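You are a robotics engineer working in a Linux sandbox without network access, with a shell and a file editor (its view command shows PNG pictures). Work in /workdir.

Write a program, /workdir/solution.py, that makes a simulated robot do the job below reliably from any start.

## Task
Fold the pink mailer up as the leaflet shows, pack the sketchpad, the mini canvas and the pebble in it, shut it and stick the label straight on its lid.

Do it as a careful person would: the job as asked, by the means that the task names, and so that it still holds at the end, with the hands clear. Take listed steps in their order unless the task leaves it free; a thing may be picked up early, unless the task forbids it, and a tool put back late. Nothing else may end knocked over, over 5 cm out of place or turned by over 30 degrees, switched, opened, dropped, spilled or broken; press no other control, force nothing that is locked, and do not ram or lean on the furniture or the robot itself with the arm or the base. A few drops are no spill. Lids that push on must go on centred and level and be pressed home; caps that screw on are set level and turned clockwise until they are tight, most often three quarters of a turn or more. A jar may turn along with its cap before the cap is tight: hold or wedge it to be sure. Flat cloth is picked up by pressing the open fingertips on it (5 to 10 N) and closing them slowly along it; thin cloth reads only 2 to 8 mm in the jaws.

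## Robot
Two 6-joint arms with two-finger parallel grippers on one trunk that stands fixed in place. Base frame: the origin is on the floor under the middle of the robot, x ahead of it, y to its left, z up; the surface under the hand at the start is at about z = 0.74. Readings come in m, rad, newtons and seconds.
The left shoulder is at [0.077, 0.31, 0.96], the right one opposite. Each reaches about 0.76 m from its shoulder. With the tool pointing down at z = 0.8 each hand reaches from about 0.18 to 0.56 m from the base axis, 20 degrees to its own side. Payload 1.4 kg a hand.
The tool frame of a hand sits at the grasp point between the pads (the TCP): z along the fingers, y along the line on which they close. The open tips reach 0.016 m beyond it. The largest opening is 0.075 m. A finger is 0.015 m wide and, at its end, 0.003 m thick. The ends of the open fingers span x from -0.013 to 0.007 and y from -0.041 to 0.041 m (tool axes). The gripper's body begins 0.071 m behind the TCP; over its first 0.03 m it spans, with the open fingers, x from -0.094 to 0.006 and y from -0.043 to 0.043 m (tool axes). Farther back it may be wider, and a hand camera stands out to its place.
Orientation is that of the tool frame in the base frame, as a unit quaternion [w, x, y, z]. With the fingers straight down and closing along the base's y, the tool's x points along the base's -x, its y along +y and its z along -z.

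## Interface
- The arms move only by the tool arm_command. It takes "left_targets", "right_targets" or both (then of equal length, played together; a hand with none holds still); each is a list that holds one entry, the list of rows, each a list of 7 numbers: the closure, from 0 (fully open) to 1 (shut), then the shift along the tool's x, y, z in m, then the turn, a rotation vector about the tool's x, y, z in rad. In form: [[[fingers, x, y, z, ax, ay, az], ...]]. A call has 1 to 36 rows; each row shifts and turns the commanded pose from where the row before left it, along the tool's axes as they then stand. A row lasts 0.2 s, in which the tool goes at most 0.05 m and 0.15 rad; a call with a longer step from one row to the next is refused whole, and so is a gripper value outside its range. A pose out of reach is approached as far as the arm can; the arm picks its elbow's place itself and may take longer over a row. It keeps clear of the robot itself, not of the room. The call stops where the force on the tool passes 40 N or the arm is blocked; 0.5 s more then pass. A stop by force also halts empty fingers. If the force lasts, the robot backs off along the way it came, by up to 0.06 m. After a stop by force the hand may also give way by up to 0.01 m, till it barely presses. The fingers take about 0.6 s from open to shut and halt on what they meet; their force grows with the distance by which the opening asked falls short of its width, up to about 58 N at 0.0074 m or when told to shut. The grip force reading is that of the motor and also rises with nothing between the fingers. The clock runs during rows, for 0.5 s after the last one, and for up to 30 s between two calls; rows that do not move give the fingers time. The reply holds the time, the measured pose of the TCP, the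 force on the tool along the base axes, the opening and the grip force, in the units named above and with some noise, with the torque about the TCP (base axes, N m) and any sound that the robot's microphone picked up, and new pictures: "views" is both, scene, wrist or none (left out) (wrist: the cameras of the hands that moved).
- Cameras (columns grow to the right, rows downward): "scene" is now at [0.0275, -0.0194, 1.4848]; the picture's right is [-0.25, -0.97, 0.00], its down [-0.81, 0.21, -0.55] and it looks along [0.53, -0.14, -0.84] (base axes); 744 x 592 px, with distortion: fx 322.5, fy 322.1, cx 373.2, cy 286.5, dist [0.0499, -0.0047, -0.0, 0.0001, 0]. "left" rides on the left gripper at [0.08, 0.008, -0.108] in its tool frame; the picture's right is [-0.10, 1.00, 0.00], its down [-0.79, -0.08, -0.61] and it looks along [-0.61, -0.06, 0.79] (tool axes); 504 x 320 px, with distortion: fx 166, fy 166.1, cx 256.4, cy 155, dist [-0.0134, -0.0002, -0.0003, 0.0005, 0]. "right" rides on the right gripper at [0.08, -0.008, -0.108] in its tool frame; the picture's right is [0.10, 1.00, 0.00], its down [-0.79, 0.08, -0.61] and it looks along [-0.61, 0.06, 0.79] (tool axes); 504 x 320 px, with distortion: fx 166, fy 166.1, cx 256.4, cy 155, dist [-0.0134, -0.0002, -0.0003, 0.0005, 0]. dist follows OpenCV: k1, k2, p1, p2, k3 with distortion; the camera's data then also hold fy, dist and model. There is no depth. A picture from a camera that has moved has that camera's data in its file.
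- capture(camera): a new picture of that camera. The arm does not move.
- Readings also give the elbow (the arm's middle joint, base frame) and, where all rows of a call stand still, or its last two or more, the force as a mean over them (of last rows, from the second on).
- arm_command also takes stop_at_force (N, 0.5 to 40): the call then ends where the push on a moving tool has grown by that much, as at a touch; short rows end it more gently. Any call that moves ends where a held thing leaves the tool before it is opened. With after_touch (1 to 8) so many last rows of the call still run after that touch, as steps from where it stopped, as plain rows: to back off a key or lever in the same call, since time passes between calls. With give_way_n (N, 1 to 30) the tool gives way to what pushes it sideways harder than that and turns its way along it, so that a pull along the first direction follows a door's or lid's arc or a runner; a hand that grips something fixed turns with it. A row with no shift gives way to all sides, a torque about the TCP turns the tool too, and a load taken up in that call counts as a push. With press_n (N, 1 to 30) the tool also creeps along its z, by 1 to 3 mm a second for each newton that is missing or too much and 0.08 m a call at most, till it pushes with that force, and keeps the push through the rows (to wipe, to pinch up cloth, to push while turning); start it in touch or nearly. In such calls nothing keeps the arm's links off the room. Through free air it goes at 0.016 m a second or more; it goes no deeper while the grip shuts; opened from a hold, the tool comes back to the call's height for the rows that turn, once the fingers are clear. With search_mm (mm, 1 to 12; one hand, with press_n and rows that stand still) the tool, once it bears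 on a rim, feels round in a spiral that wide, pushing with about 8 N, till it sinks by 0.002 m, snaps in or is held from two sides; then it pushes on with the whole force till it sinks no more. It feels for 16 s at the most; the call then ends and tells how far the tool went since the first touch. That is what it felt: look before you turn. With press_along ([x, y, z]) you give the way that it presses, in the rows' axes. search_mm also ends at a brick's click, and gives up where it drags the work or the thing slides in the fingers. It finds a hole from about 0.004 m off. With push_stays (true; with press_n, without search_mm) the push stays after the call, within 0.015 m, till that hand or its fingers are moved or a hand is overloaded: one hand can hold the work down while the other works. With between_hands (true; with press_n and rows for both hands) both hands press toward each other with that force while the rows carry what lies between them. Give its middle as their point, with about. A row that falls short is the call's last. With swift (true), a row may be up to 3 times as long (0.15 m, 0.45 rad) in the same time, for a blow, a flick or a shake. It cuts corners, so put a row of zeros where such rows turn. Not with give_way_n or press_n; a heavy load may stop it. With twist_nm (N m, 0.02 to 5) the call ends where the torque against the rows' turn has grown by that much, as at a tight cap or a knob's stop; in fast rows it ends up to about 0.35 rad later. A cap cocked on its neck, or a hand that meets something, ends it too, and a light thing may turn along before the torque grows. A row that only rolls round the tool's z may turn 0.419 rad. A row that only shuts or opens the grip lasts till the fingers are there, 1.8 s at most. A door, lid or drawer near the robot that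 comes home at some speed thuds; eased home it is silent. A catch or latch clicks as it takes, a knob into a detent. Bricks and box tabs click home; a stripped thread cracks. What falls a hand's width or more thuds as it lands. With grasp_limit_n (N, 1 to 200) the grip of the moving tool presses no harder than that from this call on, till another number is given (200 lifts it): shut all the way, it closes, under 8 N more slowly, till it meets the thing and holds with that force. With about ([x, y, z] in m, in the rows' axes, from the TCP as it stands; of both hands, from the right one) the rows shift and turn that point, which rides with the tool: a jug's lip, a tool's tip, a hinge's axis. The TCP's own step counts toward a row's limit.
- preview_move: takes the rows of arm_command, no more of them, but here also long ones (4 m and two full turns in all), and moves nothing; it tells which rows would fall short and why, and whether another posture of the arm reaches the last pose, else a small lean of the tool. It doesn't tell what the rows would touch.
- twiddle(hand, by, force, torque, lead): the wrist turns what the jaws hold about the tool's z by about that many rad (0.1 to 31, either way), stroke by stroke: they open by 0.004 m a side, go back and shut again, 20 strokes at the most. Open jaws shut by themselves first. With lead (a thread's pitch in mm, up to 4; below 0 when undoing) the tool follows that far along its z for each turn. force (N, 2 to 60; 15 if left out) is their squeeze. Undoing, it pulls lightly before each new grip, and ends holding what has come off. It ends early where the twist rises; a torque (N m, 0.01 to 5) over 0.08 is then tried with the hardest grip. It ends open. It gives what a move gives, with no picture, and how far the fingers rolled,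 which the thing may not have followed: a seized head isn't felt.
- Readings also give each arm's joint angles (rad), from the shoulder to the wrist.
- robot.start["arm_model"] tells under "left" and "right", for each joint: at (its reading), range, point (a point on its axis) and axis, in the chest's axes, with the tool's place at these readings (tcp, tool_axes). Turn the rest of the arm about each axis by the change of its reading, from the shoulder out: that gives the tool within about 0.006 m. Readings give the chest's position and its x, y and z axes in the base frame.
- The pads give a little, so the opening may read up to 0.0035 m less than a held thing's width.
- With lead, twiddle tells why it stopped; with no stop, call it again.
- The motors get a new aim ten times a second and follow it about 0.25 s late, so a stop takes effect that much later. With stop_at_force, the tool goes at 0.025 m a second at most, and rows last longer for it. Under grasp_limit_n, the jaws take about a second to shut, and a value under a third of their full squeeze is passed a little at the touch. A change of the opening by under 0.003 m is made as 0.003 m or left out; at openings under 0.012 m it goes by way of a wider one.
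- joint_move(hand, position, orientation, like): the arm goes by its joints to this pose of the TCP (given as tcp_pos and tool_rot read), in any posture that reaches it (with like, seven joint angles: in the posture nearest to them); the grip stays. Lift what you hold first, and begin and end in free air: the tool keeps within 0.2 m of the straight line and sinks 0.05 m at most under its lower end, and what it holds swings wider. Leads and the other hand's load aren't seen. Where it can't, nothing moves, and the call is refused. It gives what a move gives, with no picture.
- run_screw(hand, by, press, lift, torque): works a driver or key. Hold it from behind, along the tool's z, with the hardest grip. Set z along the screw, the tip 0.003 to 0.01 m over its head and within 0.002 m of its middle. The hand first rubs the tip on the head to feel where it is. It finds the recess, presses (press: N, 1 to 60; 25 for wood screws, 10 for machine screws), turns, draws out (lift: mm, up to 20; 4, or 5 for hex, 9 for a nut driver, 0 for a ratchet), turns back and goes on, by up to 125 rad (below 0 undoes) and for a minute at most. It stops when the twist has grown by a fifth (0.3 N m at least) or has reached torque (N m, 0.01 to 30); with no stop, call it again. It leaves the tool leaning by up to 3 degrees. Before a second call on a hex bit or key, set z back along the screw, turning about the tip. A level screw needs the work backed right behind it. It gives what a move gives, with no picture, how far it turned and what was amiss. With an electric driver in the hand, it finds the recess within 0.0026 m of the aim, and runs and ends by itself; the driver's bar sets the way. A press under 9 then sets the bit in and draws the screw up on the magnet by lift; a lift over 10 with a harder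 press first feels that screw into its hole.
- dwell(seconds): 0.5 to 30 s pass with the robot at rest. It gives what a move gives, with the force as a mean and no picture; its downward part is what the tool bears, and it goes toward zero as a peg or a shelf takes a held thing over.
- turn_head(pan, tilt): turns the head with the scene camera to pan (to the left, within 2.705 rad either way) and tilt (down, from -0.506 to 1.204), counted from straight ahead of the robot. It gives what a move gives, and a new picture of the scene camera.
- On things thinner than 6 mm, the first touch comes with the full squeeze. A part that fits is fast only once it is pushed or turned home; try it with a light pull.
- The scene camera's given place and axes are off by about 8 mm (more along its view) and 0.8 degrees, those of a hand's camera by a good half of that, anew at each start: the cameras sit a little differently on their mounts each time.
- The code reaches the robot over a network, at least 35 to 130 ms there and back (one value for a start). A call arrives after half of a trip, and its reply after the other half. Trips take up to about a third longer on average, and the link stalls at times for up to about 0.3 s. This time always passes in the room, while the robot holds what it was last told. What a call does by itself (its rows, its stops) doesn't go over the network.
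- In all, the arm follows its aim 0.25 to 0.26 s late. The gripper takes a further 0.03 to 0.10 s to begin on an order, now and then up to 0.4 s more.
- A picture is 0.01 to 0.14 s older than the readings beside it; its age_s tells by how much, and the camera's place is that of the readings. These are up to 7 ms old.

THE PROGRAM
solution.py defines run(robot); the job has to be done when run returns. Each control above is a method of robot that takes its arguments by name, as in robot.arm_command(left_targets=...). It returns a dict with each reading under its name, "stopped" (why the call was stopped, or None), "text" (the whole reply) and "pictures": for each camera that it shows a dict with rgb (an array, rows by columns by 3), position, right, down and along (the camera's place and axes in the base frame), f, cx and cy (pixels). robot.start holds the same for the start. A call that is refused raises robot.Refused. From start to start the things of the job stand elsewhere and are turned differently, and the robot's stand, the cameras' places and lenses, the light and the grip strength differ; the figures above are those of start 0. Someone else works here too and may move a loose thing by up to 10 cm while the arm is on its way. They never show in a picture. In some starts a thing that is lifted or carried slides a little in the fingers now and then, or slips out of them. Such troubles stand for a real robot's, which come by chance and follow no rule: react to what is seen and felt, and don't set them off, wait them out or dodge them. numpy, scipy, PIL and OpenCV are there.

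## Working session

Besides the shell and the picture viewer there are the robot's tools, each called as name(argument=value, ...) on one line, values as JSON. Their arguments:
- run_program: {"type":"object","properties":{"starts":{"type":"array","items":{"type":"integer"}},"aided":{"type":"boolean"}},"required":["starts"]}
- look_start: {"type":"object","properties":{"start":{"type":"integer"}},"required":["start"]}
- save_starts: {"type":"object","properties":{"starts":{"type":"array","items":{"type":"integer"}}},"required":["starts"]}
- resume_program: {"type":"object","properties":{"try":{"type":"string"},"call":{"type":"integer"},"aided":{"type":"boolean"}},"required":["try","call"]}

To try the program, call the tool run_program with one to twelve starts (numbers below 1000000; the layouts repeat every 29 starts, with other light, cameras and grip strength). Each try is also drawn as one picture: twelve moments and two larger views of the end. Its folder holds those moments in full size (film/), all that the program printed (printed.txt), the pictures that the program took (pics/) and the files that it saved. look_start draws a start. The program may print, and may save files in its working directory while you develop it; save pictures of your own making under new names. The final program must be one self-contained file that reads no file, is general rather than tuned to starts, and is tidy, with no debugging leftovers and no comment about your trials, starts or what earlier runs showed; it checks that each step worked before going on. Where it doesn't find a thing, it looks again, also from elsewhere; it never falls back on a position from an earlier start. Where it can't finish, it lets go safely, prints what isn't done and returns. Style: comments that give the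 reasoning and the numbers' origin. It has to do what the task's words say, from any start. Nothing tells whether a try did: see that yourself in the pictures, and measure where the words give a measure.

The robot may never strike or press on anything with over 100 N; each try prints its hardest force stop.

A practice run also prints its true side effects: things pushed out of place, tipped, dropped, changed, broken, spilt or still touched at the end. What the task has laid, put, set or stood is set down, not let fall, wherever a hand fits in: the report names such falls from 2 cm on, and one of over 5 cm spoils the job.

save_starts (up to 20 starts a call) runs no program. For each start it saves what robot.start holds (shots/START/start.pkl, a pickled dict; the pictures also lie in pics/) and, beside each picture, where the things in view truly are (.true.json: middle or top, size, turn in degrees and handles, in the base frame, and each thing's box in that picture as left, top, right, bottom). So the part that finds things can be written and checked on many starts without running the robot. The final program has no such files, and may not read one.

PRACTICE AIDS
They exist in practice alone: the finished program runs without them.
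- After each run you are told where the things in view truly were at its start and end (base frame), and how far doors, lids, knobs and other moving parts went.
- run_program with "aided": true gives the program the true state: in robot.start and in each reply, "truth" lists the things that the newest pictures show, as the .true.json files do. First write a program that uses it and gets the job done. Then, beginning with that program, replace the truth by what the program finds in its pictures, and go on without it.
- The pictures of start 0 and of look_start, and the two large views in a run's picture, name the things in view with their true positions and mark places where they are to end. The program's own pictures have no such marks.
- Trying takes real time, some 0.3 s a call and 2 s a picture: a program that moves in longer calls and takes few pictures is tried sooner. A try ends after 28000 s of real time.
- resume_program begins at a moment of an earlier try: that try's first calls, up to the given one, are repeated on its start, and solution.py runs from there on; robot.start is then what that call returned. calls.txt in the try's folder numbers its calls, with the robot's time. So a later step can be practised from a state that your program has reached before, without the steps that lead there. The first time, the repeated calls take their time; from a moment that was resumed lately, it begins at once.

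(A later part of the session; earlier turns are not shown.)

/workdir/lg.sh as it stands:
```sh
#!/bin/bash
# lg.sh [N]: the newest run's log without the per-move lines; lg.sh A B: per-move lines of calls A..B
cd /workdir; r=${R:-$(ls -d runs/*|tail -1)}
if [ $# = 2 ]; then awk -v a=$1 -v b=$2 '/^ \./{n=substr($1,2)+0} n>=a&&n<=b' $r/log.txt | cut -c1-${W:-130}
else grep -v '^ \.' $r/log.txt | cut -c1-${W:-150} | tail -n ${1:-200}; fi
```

```bash
cd /workdir; cat lab.py; cat src/dev.py
```

```text
"""offline helpers: pictures of runs with their truth"""
import glob,json,pickle,re,sys,time,os
_d=os.getcwd(); os.makedirs('/tmp/lab',exist_ok=True); os.chdir('/tmp/lab')
exec(compile(''.join(open(f'/workdir/src/{f}.py').read() for f in 'kin model motion sight desk place fold pack shut label main dev'.split() if os.path.exists(f'/workdir/src/{f}.py')),'lab_src','exec'))
os.chdir(_d); print=builtins.print
from montage import montage
np.set_printoptions(precision=2,suppress=True,linewidth=150)
def records(path):
    f=open(path,'rb'); o=[]
    while True:
        try: o.append(pickle.load(f))
        except EOFError: return o
def pic(fn):
    c=json.load(open(fn.replace('.png','.json'))); c['rgb']=cv2.imread(fn)[...,::-1].copy(); return c
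def truth(i):
    return {x['name']:x for c in ['scene','left','right'] for x in json.load(open(f'/workdir/shots/{i}/pics/000_{c}.true.json'))['things']}
def rig_at(run,n=None):
    """the rig as it was at a mark of that run"""
    m=[m for m in records(run+'/marks.pkl') if n is None or m['n']<=n][-1]
    G=Rig.__new__(Rig); vars(G).update(m['extra']); G.box=Mailer((0,0,0)); vars(G.box).update(m['box']); G.desk=Desk(); vars(G.desk).update(m['desk'])
    G.arms=G.left,G.right=Arm.__new__(Arm),Arm.__new__(Arm)
    for a,d in zip(G.arms,m['arms']): vars(a).update(d); a.aim=Way(None,TIP,0); vars(a.aim).update(d['aim'])
    G.robot=type('R',(),dict(tr=m['tr'],n=m['n'],fresh=set()))(); return G
def dry_at(i,name,k=0):
    """the rig at a mark of a dry run"""
    n=[m['n'] for m in records(f'/workdir/dry/{i}/marks.pkl') if m['name'] and name in m['name']][k]
    return rig_at(f'/workdir/dry/{i}',n)
def area(G,work,xs,ys,yaws,clear=False):
    """a map of ease (0-9) or of the first letter of what is in the way"""
    code={'out of reach':'r','a joint ends':'j','the wrist is singular':'w','the trunk':'t','the other arm':'a','the table':'T','other things':'o','the mailer':'m','the card meets things':'c',"the table's edge":'e'}
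    if clear: G.desk.clouds={}; G.desk.put('x',[(2,2,2)]); G.desk.outline=np.float32([[0,-1],[0,1],[1,1],[1,-1]])
    for a in G.arms: a.let_go=a.hold=None
    def at(G,p):
        for a in G.arms: G.park(a)
        G.box.place=np.array(p,float); weigh_place(G,G.box.frame); work(G)
    print('yaw '+' '.join(('x=%.2f'%x).ljust(len(ys)) for x in xs),'y',ys[0],ys[-1])
    for yaw in yaws:
        row=[]
        for x in xs:
            s=''
            for y in ys:
                e=G.ease_of(at,(x,y,yaw)); s+=str(min(9,int(e*10))) if e>0 else code.get(G.why,'?')
            row.append(s.ljust(6))
        print('%4d'%yaw,*row)
def history(run,name,a=0,b=9999):
    """true angle of a panel whenever it changed"""
    o=[];last=None
    for n,_,_,d in records(run+'/rec.pkl'):
        for t in d.get('truth') or []:
            if t['name']=='pink mailer '+name and a<=n<=b and (last is None or abs(t['now']-last)>1.5): last=t['now']; o.append('%d:%.0f'%(n,last))
    return ' '.join(o)
def text(run,n): return ' | '.join(l for l in [r for r in records(run+'/rec.pkl') if r[0]==n][0][3]['text'].split('\n') if not l.startswith(('t:','left_','right_','chest','head')))
import pickle, time, builtins, os
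_LOG=open('log.txt','w'); _T0=time.time(); INFO={}; FAKE=False; STATE=None; STOP_AT=None; SAY=True; LOST_MAX=99
def print(*a):
    _LOG.write(' '.join(str(x) for x in a)+'\n'); _LOG.flush()
def f3(v, k=1000): return '[' + ' '.join('%.0f' % (k * x) for x in v) + ']'
TRUE={'front wall':'front','back wall':'back','lid':'lid','tuck flap':'tuck'}
for _w,_s in(('left',-1),('right',1)):
    for _a,_b in {'front ear':'front ear','back ear':'back ear','outer wall':'outer','wall top':'top','inner wall':'inner','lid wing':'wing'}.items(): TRUE[_w+' '+_a]=(_b,_s)
def short(n): return n if isinstance(n,str) else 'LR'[n[1]>0]+''.join(w[0] for w in n[0].split())
class Rec:
    def __init__(S,robot):
        S._r=robot; S.start=robot.start; S.Refused=robot.Refused; S._f=open('rec.pkl','wb'); S.tr={}; S.n=0; S.t=0; S.fresh=set(); S._log('start',{},robot.start)
    def _log(S,n,k,r):
        d={a:b for a,b in r.items() if a!='pictures'}; S.t=r.get('t',S.t)
        d['pictures']={c:{a:b for a,b in p.items() if a!='rgb'} for c,p in r.get('pictures',{}).items()}
        for t in r.get('truth') or []: S.tr[t['name']]=t
        if d['pictures']: S.fresh={TRUE[t['name'][12:]] for t in r.get('truth') or [] if t['name'][12:] in TRUE}
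        if not FAKE: pickle.dump((S.n,n,k,d),S._f); S._f.flush()
    def __getattr__(S,n):
        f=getattr(S._r,n)
        def g(**k):
            r=f(**k); S.n+=1; S._log(n,k,r); return r
        return g
def true_angles(G): return {TRUE[k[12:]]:t['now'] for k,t in G.robot.tr.items() if k[12:] in TRUE and 'now' in t}
def true_place(G):
    m=G.robot.tr.get('pink mailer'); return None if m is None else np.array([*m['centre'][:2],m['yaw']])
def trace(G,a,reply):
    M=G.box.frame; R=M[:3,:3].T; tip=apply(a.tcp,a.aim.at)
    snd=[l for l in reply['text'].split('\n') if not l.startswith(('t:','left','right','chest','head'))]
    print(' .%d'%G.robot.n,a.side[0],f3(apply(inv(M),tip)),'e',f3(R@a.lag),f3(R@rotvec(a.tcp[:3,:3]@a.aim.tip[:3,:3].T),57.3),'F',f3(R@reply[a.side+'_force'],1),'g%.1f/%.0f'%(a.opening*1000,reply[a.side+'_finger_force']),' '.join(snd)[:130])
def _arg(a):
    if isinstance(a,Arm): return a.side[0].upper()
    if callable(a): return a.__name__
    if isinstance(a,(np.ndarray,tuple)): return '('+' '.join(map(_arg,a))+')'
    return a if isinstance(a,str) else '%.3g'%a
def trace_choice(G,step,best):
    if G.rehearsing: return
    e=G.ease_of(step,*best); print('>',step.__name__,*map(_arg,best),*(['ease %.2f'%(e-G.slack),G.why] if e<1 else []),'SLACK'*(G.slack>0))
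def trace_route(G,arm,route,most):
    if most<-.004: print('ROUTE',arm.side,G.robot.n,'%.0f mm'%(most*1000),len(set(route)))
def trace_look(G,arm,view,fit,loose,good,d9):
    ta=true_angles(G); m=true_place(G); b=G.box; fresh=G.robot.fresh
    d=f3(b.place*[1,1,.001]) if m is None else 'dm[%.0f %.0f %.0f]'%((b.place[0]-m[0])*1000,(b.place[1]-m[1])*1000,wrap(b.place[2]-m[2]))
    print('look%d'%G.robot.n,'s' if arm is None else arm.side[0],'' if good else 'BAD','%d/%d'%(fit.hits,fit.misses),d,'d'+f3(d9[6:]*[1,1,.001]),
          ' '.join('%s=%.0f'%(short(n),b.angle[n])+('(%.0f)'%ta[n] if n in fresh else '') for n in NAMES if n in loose or (n in fresh and abs(ta[n]-b.angle[n])>7)))
    im=cv2.resize(view.rgb[...,::-1].astype(np.uint8),None,fx=1.5,fy=1.5,interpolation=cv2.INTER_CUBIC)
    for p,h,ms in zip(*INFO.get((fit.hits,fit.misses),([],[],[]))): cv2.circle(im,tuple(np.round(((p+.5)*1.5-.5)*16).astype(int).tolist()),16,(0,255,255) if h else (0,0,255) if ms else (255,0,0),-1,cv2.LINE_AA,4)
    INFO.clear(); cv2.imwrite('look%03d.jpg'%G.robot.n,im)
def trace_find(view,name,top,share):
    t=_G[0].robot.tr.get(name) if _G else None
    print('find',_G[0].robot.n if _G else '',name,'%.2f'%share,f3(top[:3,3]),'%.0f'%heading_of(top),'' if t is None else 'err'+f3(top[:2,3]-t['centre'][:2])+'%.0f'%wrap(heading_of(top)-t['yaw'],90))
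def trace_chart(G,rgb,grid):
    im=np.ascontiguousarray(rgb[...,::-1].astype(np.uint8)); px=lambda P:np.round((np.asarray(P)[:,:2]-grid[0,0])/.005).astype(np.int32)
    cv2.polylines(im,[px(G.desk.outline)],True,(255,255,255),1)
    for n,c in G.desk.clouds.items():
        for p in px(c): cv2.circle(im,tuple(p.tolist()),0,{'leaflet':(255,0,0),'board':(0,255,255),'clutter':(0,0,255)}.get(n,(255,0,255)),-1)
    cv2.imwrite('chart.png',np.rot90(im[:,50:250])[:,::-1])
def _say(G,txt,*arms):
    if G.rehearsing or FAKE or not SAY or not G.robot.tr: return
    o={}
    for a in arms:
        G.robot.capture(camera=a.side); ta=true_angles(G); o.update({short(n):round(ta[n]) for n in G.robot.fresh if abs(ta[n]-G.box.angle[n])>4})
    m=G.robot.tr['pink mailer']; print(txt,' '.join('%s=%s'%kv for kv in sorted(o.items())),'dm'+f3((true_place(G)-G.box.place)*[1,1,.001]),'tilt %d'%m['tilt'] if m['tilt']>1 else '')
Rig.say=_say
_G=[]; _MK=open('marks.pkl','wb')
class Stop(Exception): pass
def _mark(G,name,tries=None,lost=None):
    if G.rehearsing: return
    arms=[{k:(vars(v) if k=='aim' else None if k in('let_go','put_back') else v) for k,v in vars(a).items()} for a in G.arms]
    extra={k:v for k,v in vars(G).items() if k not in('robot','left','right','arms','box','desk')}
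    pickle.dump(dict(name=name,n=G.robot.n,arms=arms,box=vars(G.box),desk=vars(G.desk),extra=extra,tr=G.robot.tr,tries=dict(tries or {}),lost=lost and lost.__name__),_MK); _MK.flush()
    print('== %s | call %d t %.0f real %.0f'%(name,G.robot.n,G.robot.t,time.time()-_T0),f3(G.box.place*[1,1,.001]))
    if STOP_AT and name and STOP_AT in name: raise Stop
    if lost and tries['looking round']>=LOST_MAX: raise Stop
Rig.mark=_mark
_Rig_init=Rig.__init__
def _init(G,robot):
    global FAKE
    FAKE=type(robot).__name__=='Fake'
    if STATE:
        pic=dict(rgb=np.zeros((9,9,3)),along=[0,0,1],right=[1,0,0],position=[0,0,0],f=1,cx=1,cy=1)
        robot.start['pictures']=dict(left=pic,right=pic)
        for d in STATE['arms']:
            robot.start.setdefault(d['side']+'_opening',d['opening']); robot.start.setdefault(d['side']+'_joint angles',np.insert(d['q'],2,0))
    _Rig_init(G,Rec(robot)); _G.append(G)
Rig.__init__=_init
def begin(G,tries,lost):
    if STATE:
        for a,d in zip(G.arms,STATE['arms']):
            vars(a).update(d); a.aim=Way(None,TIP,0); vars(a.aim).update(d['aim'])
            if FAKE: G.robot._r.T[a.side]=a.told
            if a.hold: a.let_go=side_release(G,a,*a.hold)
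        vars(G.box).update(STATE['box']); vars(G.desk).update(STATE['desk']); vars(G).update(STATE['extra']); G.robot.tr=dict(STATE['tr'],**({} if FAKE else G.robot.tr))
        G.robot.n=STATE['n']; lost=STATE['lost'] and globals()[STATE['lost']]
    return G,tries,lost
def fake_survey(G):
    if G.desk.outline is not None: return
    t=G.robot.tr; G.box.place=true_place(G); view=View(G.robot.start['pictures']['scene'])
    for n,k in KINDS.items(): G.desk.note(n,pose(spin(t[n]['yaw']),[*t[n]['centre'][:2],TABLE+(LABEL_HEIGHT if n=='label' else BOARD+k.height)]))
    G.desk.board=G.desk.things['label']@pose(p=[0,-.069,0]); chart_table(G,view)
    x0=G.desk.outline[:,0].min(); G.desk.outline=np.float32([[x0,-.9],[x0,G.desk.outline[:,1].max()],[1,G.desk.outline[:,1].max()],[1,-.9]])
    G.desk.put('board',apply(G.desk.board,block(.16,.36,-.076,-.075,step=.015)))
    G.desk.put('leaflet',[(x0+.47,y,TABLE+z) for y in np.arange(-.4,.1,.015) for z in np.arange(0,.3,.04)])
    G.desk.put('clutter',[(x,-.68,TABLE+z) for x in np.arange(.3,.8,.015) for z in (0,.05)])
_run=run
def run(robot):
    import traceback
    try: _run(robot)
    except Stop: pass
    except Exception: print('CRASH',traceback.format_exc()[-900:])
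def trace_packed(G,arm,name):
    if G.rehearsing or FAKE or not G.robot.tr: return
    G.robot.capture(camera=arm.side); t=G.robot.tr; M=on_table(*true_place(G))
    print('packed',name,f3(apply(inv(M),t[name]['centre'])),'%.0f'%wrap(t[name]['yaw']-heading_of(M),90),'tilt %d'%t[name].get('tilt',0))
def trace_label(G,flat,seen):
    t=G.robot.tr.get('label'); s=inv(G.box.frame)@seen
    print('label flat',f3(flat[:3,3]),'%.1f'%wrap(heading_of(flat),180),'seen',f3(s[:3,3]),'%.1f'%wrap(heading_of(s),180),'tilt %.0f'%np.degrees(np.arccos(s[2,2])),
          *(['true',f3(apply(inv(on_table(*true_place(G))),t['centre'])),'%.1f'%wrap(t['yaw']-true_place(G)[2],180),t.get('tilt')] if t else []))
```

```bash
cd /workdir; R=runs/069_start5 W=125 ./lg.sh 176 195; echo; R=runs/069_start7 W=125 ./lg.sh 249 254; grep -n "def roll" -A42 src_050/*.py | cut -d- -f3- | cut -c1-200 | head -90
```

```text
 .176 r [94 -34 60] e [3 -1 -2] [-0 -0 -0] F [0 -3 9] g65.5/1 
one Lbe=92 Li=12 Lt=54 Rfe=93 dm[3 -2 0] 
 .178 r [95 -4 58] e [3 -4 -4] [-2 -1 0] F [0 0 18] g60.5/0 
> roll_side L -1 -25 36 ease 0.95 the other arm 
 .179 l [-92 -26 112] e [0 2 1] [0 -0 -0] F [-1 1 -0] g32.0/0 
 .180 l [-171 -16 85] e [2 -1 0] [-0 -0 -0] F [1 0 -0] g40.2/0 
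look181 l  194/51 dm[1 -1 -1] d[3 -3 -1] front=94(92) back=88 Lo=24(23) Lt=50(54) Li=16(12)
 .182 l [-135 -20 62] e [3 -5 -10] [-1 -0 -0] F [0 1 -1] g40.2/0 
rest Li=12 Lo=50 Lt=54 Rfe=93 dm[-1 1 1] 
 .184 l [-92 -10 30] e [1 5 14] [1 -1 -0] F [1 -3 6] g8.6/54 
shut Li=110 Lo=90 Lt=70 Rfe=93 dm[0 -0 -0] 
 .186 l [-99 -14 117] e [-0 1 -2] [0 -0 -0] F [0 1 0] g39.4/0 
look187 l  190/25 dm[1 1 -0] d[2 1 -0] Lo=49(49) Lt=61(56) Li=51(60)
> roll_side L -1 -31 44 
 .188 l [-174 -14 85] e [-1 1 -0] [-0 0 0] F [2 -2 -0] g39.4/0 
look189 l  182/32 dm[2 -0 -0] d[1 -1 -0] front=94(92) back=86 Lo=51(49) Lt=61(56) Li=51(60)
 .190 l [-136 -19 65] e [2 -4 -7] [-1 -0 0] F [-1 1 -1] g40.2/0 
rest Li=59 Lt=55 Rfe=92 dm[-2 0 0] 
 .192 l [-92 -14 18] e [1 1 2] [0 -0 -0] F [-0 -2 2] g8.6/53 
shut Li=110 Lo=90 Lt=70 Rfe=92 dm[-2 0 0] 
 .194 l [-99 -14 119] e [-0 1 1] [-0 -0 -0] F [-0 -1 -0] g40.2/0 
look195 l  230/28 dm[2 1 -0] d[-0 1 -0] Lo=90(90) Lt=93(70) Li=93(107)
locking the left side: the left side has not clicked
== looking round | call 195 t 453 real 612 [412 -94 -133]

 .249 l [-137 -20 66] e [1 -5 -6] [-1 -1 0] F [0 1 1] g40.3/0 
rest Li=64 Lt=48 Rfe=91 dm[2 -6 -2] 
 .251 l [-93 -17 19] e [-0 -2 3] [-0 0 0] F [1 -3 3] g8.4/56 
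shut Lfe=90 Li=112 Lo=90 Lt=68 dm[3 -6 -2] 
 .253 l [-100 -15 119] e [-1 -0 0] [0 0 -0] F [-1 1 -0] g40.1/0 
look254 l  193/48 dm[-1 3 2] d[1 1 1] Lo=90(90) Lt=90(71) Li=90(108)
locking the left side: the left side has not clicked
== looking round | call 254 t 672 real 882 [392 -72 -131]
src_050/fold.py:180:def roll_side(G, A, s, Y, pitch):
    box = G.box
    W = at_side(box, s, Y, pitch)
    trail = lambda p, gap, lean, *a, **k: W(p, p - polar(gap, lean), *a, **k)
    under = lambda outer, r=.052, *a, **k: trail(on_outer(outer, r, .005), .001, np.interp(outer, (30, 100), (48, 25)), *a, grip=0, **k)
    o = box.angle['outer', s]
    G.jump(A, trail(np.array([-.1, .1]), .001, 45))
    G.move(A, trail(np.array([-.095, .06]), .04, 45, wait=1), squeeze=200)
    look(G, A, loose={'front': 4, 'back': 4, ('outer', s): 6, ('top', s): 4, ('inner', s): 4})
    o = box.angle['outer', s]
    G.move(A, trail(np.array([-.085, .012]), .001, 48), trail(np.array([-.075, .006]), .001, 48, speed=.04), trail(np.array([-.05, .006]), .001, 48, speed=.06),
           *[under(a, .05, 3, a - 90, speed=.08) for a in (25, 45, 65, 85, 102)])
    G.say('raised', A.side)
    G.move(A, under(70), under(45, .055), trail(np.array([-.06, .05]), .001, 42), trail(np.array([-.045, .072]), .04, 42, wait=1))
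    G.say('rest', A.side)
    q = lambda q, gap, lean, *a, **k: W(q + polar(gap, lean), q, *a, **k)
    G.move(A, q(on_outer(50, .056, .006), .04, 42, 2, 20, speed=.08), q(on_outer(70, .052, .002), .04, 40, 4, 10, speed=.08))
    G.say('seventy', A.side)
    G.move(A, q(on_outer(90, .05, .0015), .036, 35, 5, 20, speed=.08))
    G.say('up', A.side)
    G.move(A, q(on_outer(90, .044, .002), .036, 14, 4, 60, speed=.08), q(on_outer(90, .03, .002), .036, 0, 3, 90, speed=.08))
    G.say('over', A.side)
    G.move(A, q(on_outer(90, .016, .002), .036, 0, speed=.08), W([.0083, .016], [-.0015, .016], share=.8, grip=0, wait=3))
    G.say('shut', A.side)
    T = lambda Z, *a, **k: W([.007, Z], [.005, Z], *a, share=.5, grip=0, **k)
    G.move(A, W([.016, .016], [-.004, .016], share=.5, wait=1))
    G.move(A, W([.016, .082], [-.004, .082], share=.5), T(.082, wait=1), T(.069, speed=.03), T(.068, 20, wait=2), T(.069), T(.085))
    G.say('home', A.side)
    G.box.angle.update({(n, s): 90 for n in ('outer', 'top', 'inner', 'front ear', 'back ear')})

def hold_side(G, A, s, Y, pitch, to=None):
    W = lambda Z, gap, *a, **k: at_side(G.box, s, Y, pitch)([.0034 + gap / 2, Z], [.0034 - gap / 2, Z], *a, share=.5, **k)
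    G.jump(A, W(.13, .01))
    G.move(A, W(.11, .045, wait=1), squeeze=200)
    look(G, A, .008, loose={'lid': 5})
    G.move(A, W(.08, .035), W(.04, .035, speed=.1), W(.04, .0098, grip=0, wait=1), squeeze=200)
    if to is not None:
        G.box.place = np.array(to, float)
        G.move(A, W(.04, .0098, grip=0, speed=.1, turn=.4))
    G.move(A, W(.04, .0098, 8, grip=0))
    return lambda: G.move(A, W(.04, .0098, grip=0), W(.04, .035), W(.14, .035))

def drag(G, A, s, t, pitch, to):

src_050/fold_047.py:176:def roll_side(G, A, s, Y, pitch):
    W = at_side(G.box, s, Y, pitch)
    trail = lambda p, gap, lean, *a, **k: W(p, p - polar(gap, lean), *a, **k)
    p = on_flap(44, 1, 21, .03)
    G.jump(A, trail(p + [-.035, .09], .04, 35))
    G.move(A, trail(p + [-.035, .065], .04, 35, wait=1), squeeze=200)
    look(G, A, loose={'front': 6, 'back': 6, ('outer', s): 4, ('inner', s): 4})
    G.move(A, trail(p + [-.025, 0], .04, 35), trail(p, .04, 35, speed=.08), trail(on_flap(68, 4, 25, .025), .04, 35, 2, 7, speed=.08),
           trail(on_flap(90, 10, 30, .016), .034, 38, 4, 40, speed=.08), trail([.0145, .075], .03, 42, 8, 70, speed=.04),
           trail([.013, .069], .0185, 42, 10, 80, speed=.03))
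    G.say('ten', A.side)
    height = A.T[2, 3]
    for gap in (.0165, .0185, .0205):
        G.move(A, trail([.013, .064], gap + .002, 42, 18, share=.3, speed=.03), trail([.013, .06], gap, 33, 22, share=.3, speed=.03, turn=.3))
        G.say('dive', A.side)
        if A.T[2, 3] < height - .009:
            break
    G.move(A, trail([.012, .052], .015, 24, 18, share=.5, grip=.01, turn=.3))
    G.say('rolled', A.side)
    G.move(A, trail([.02, .055], .028, 20, 6), W([.028, .035], [-.003, .033], speed=.06), W([.03, .014], [-.003, .014], speed=.06),
           W([.0083, .014], [-.0015, .014], share=.8, grip=0, wait=3))
    G.say('shut', A.side)
    T = lambda Z, *a, **k: W([.007, Z], [.005, Z], *a, share=.5, grip=0, **k)
    G.move(A, W([.016, .014], [-.004, .014], share=.5, wait=1))
    G.say('eased', A.side)
    G.move(A, W([.016, .082], [-.004, .082], share=.5), T(.082, wait=1), T(.069, speed=.03), T(.068, 20, wait=2), T(.069), T(.085))
    G.say('home', A.side)
    if not G.rehearsing: G.box.angle.update({(n, s): 90 for n in ('outer', 'top', 'inner', 'front ear', 'back ear')})

def hold_side(G, A, s, Y, pitch, to=None):
    W = lambda Z, gap, *a, **k: at_side(G.box, s, Y, pitch)([.0034 + gap / 2, Z], [.0034 - gap / 2, Z], *a, share=.5, **k)
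    G.jump(A, W(.11, .01))
    G.move(A, W(.09, .035), W(.04, .035, speed=.1), W(.04, .0098, grip=0, wait=1), squeeze=200)
    if to is not None:
        old, G.box.place = G.box.place, np.array(to, float)
        try:
            G.move(A, W(.04, .0098, grip=0, speed=.1, turn=.4), W(.04, .0098, 8, grip=0))
        finally:
            if G.rehearsing: G.box.place = old
    else:
        G.move(A, W(.04, .0098, 8, grip=0))
    return lambda: G.move(A, W(.04, .0098, grip=0), W(.04, .035), W(.12, .035))


src_050/fold_049.py:180:def roll_side(G, A, s, Y, pitch):
    box = G.box
```

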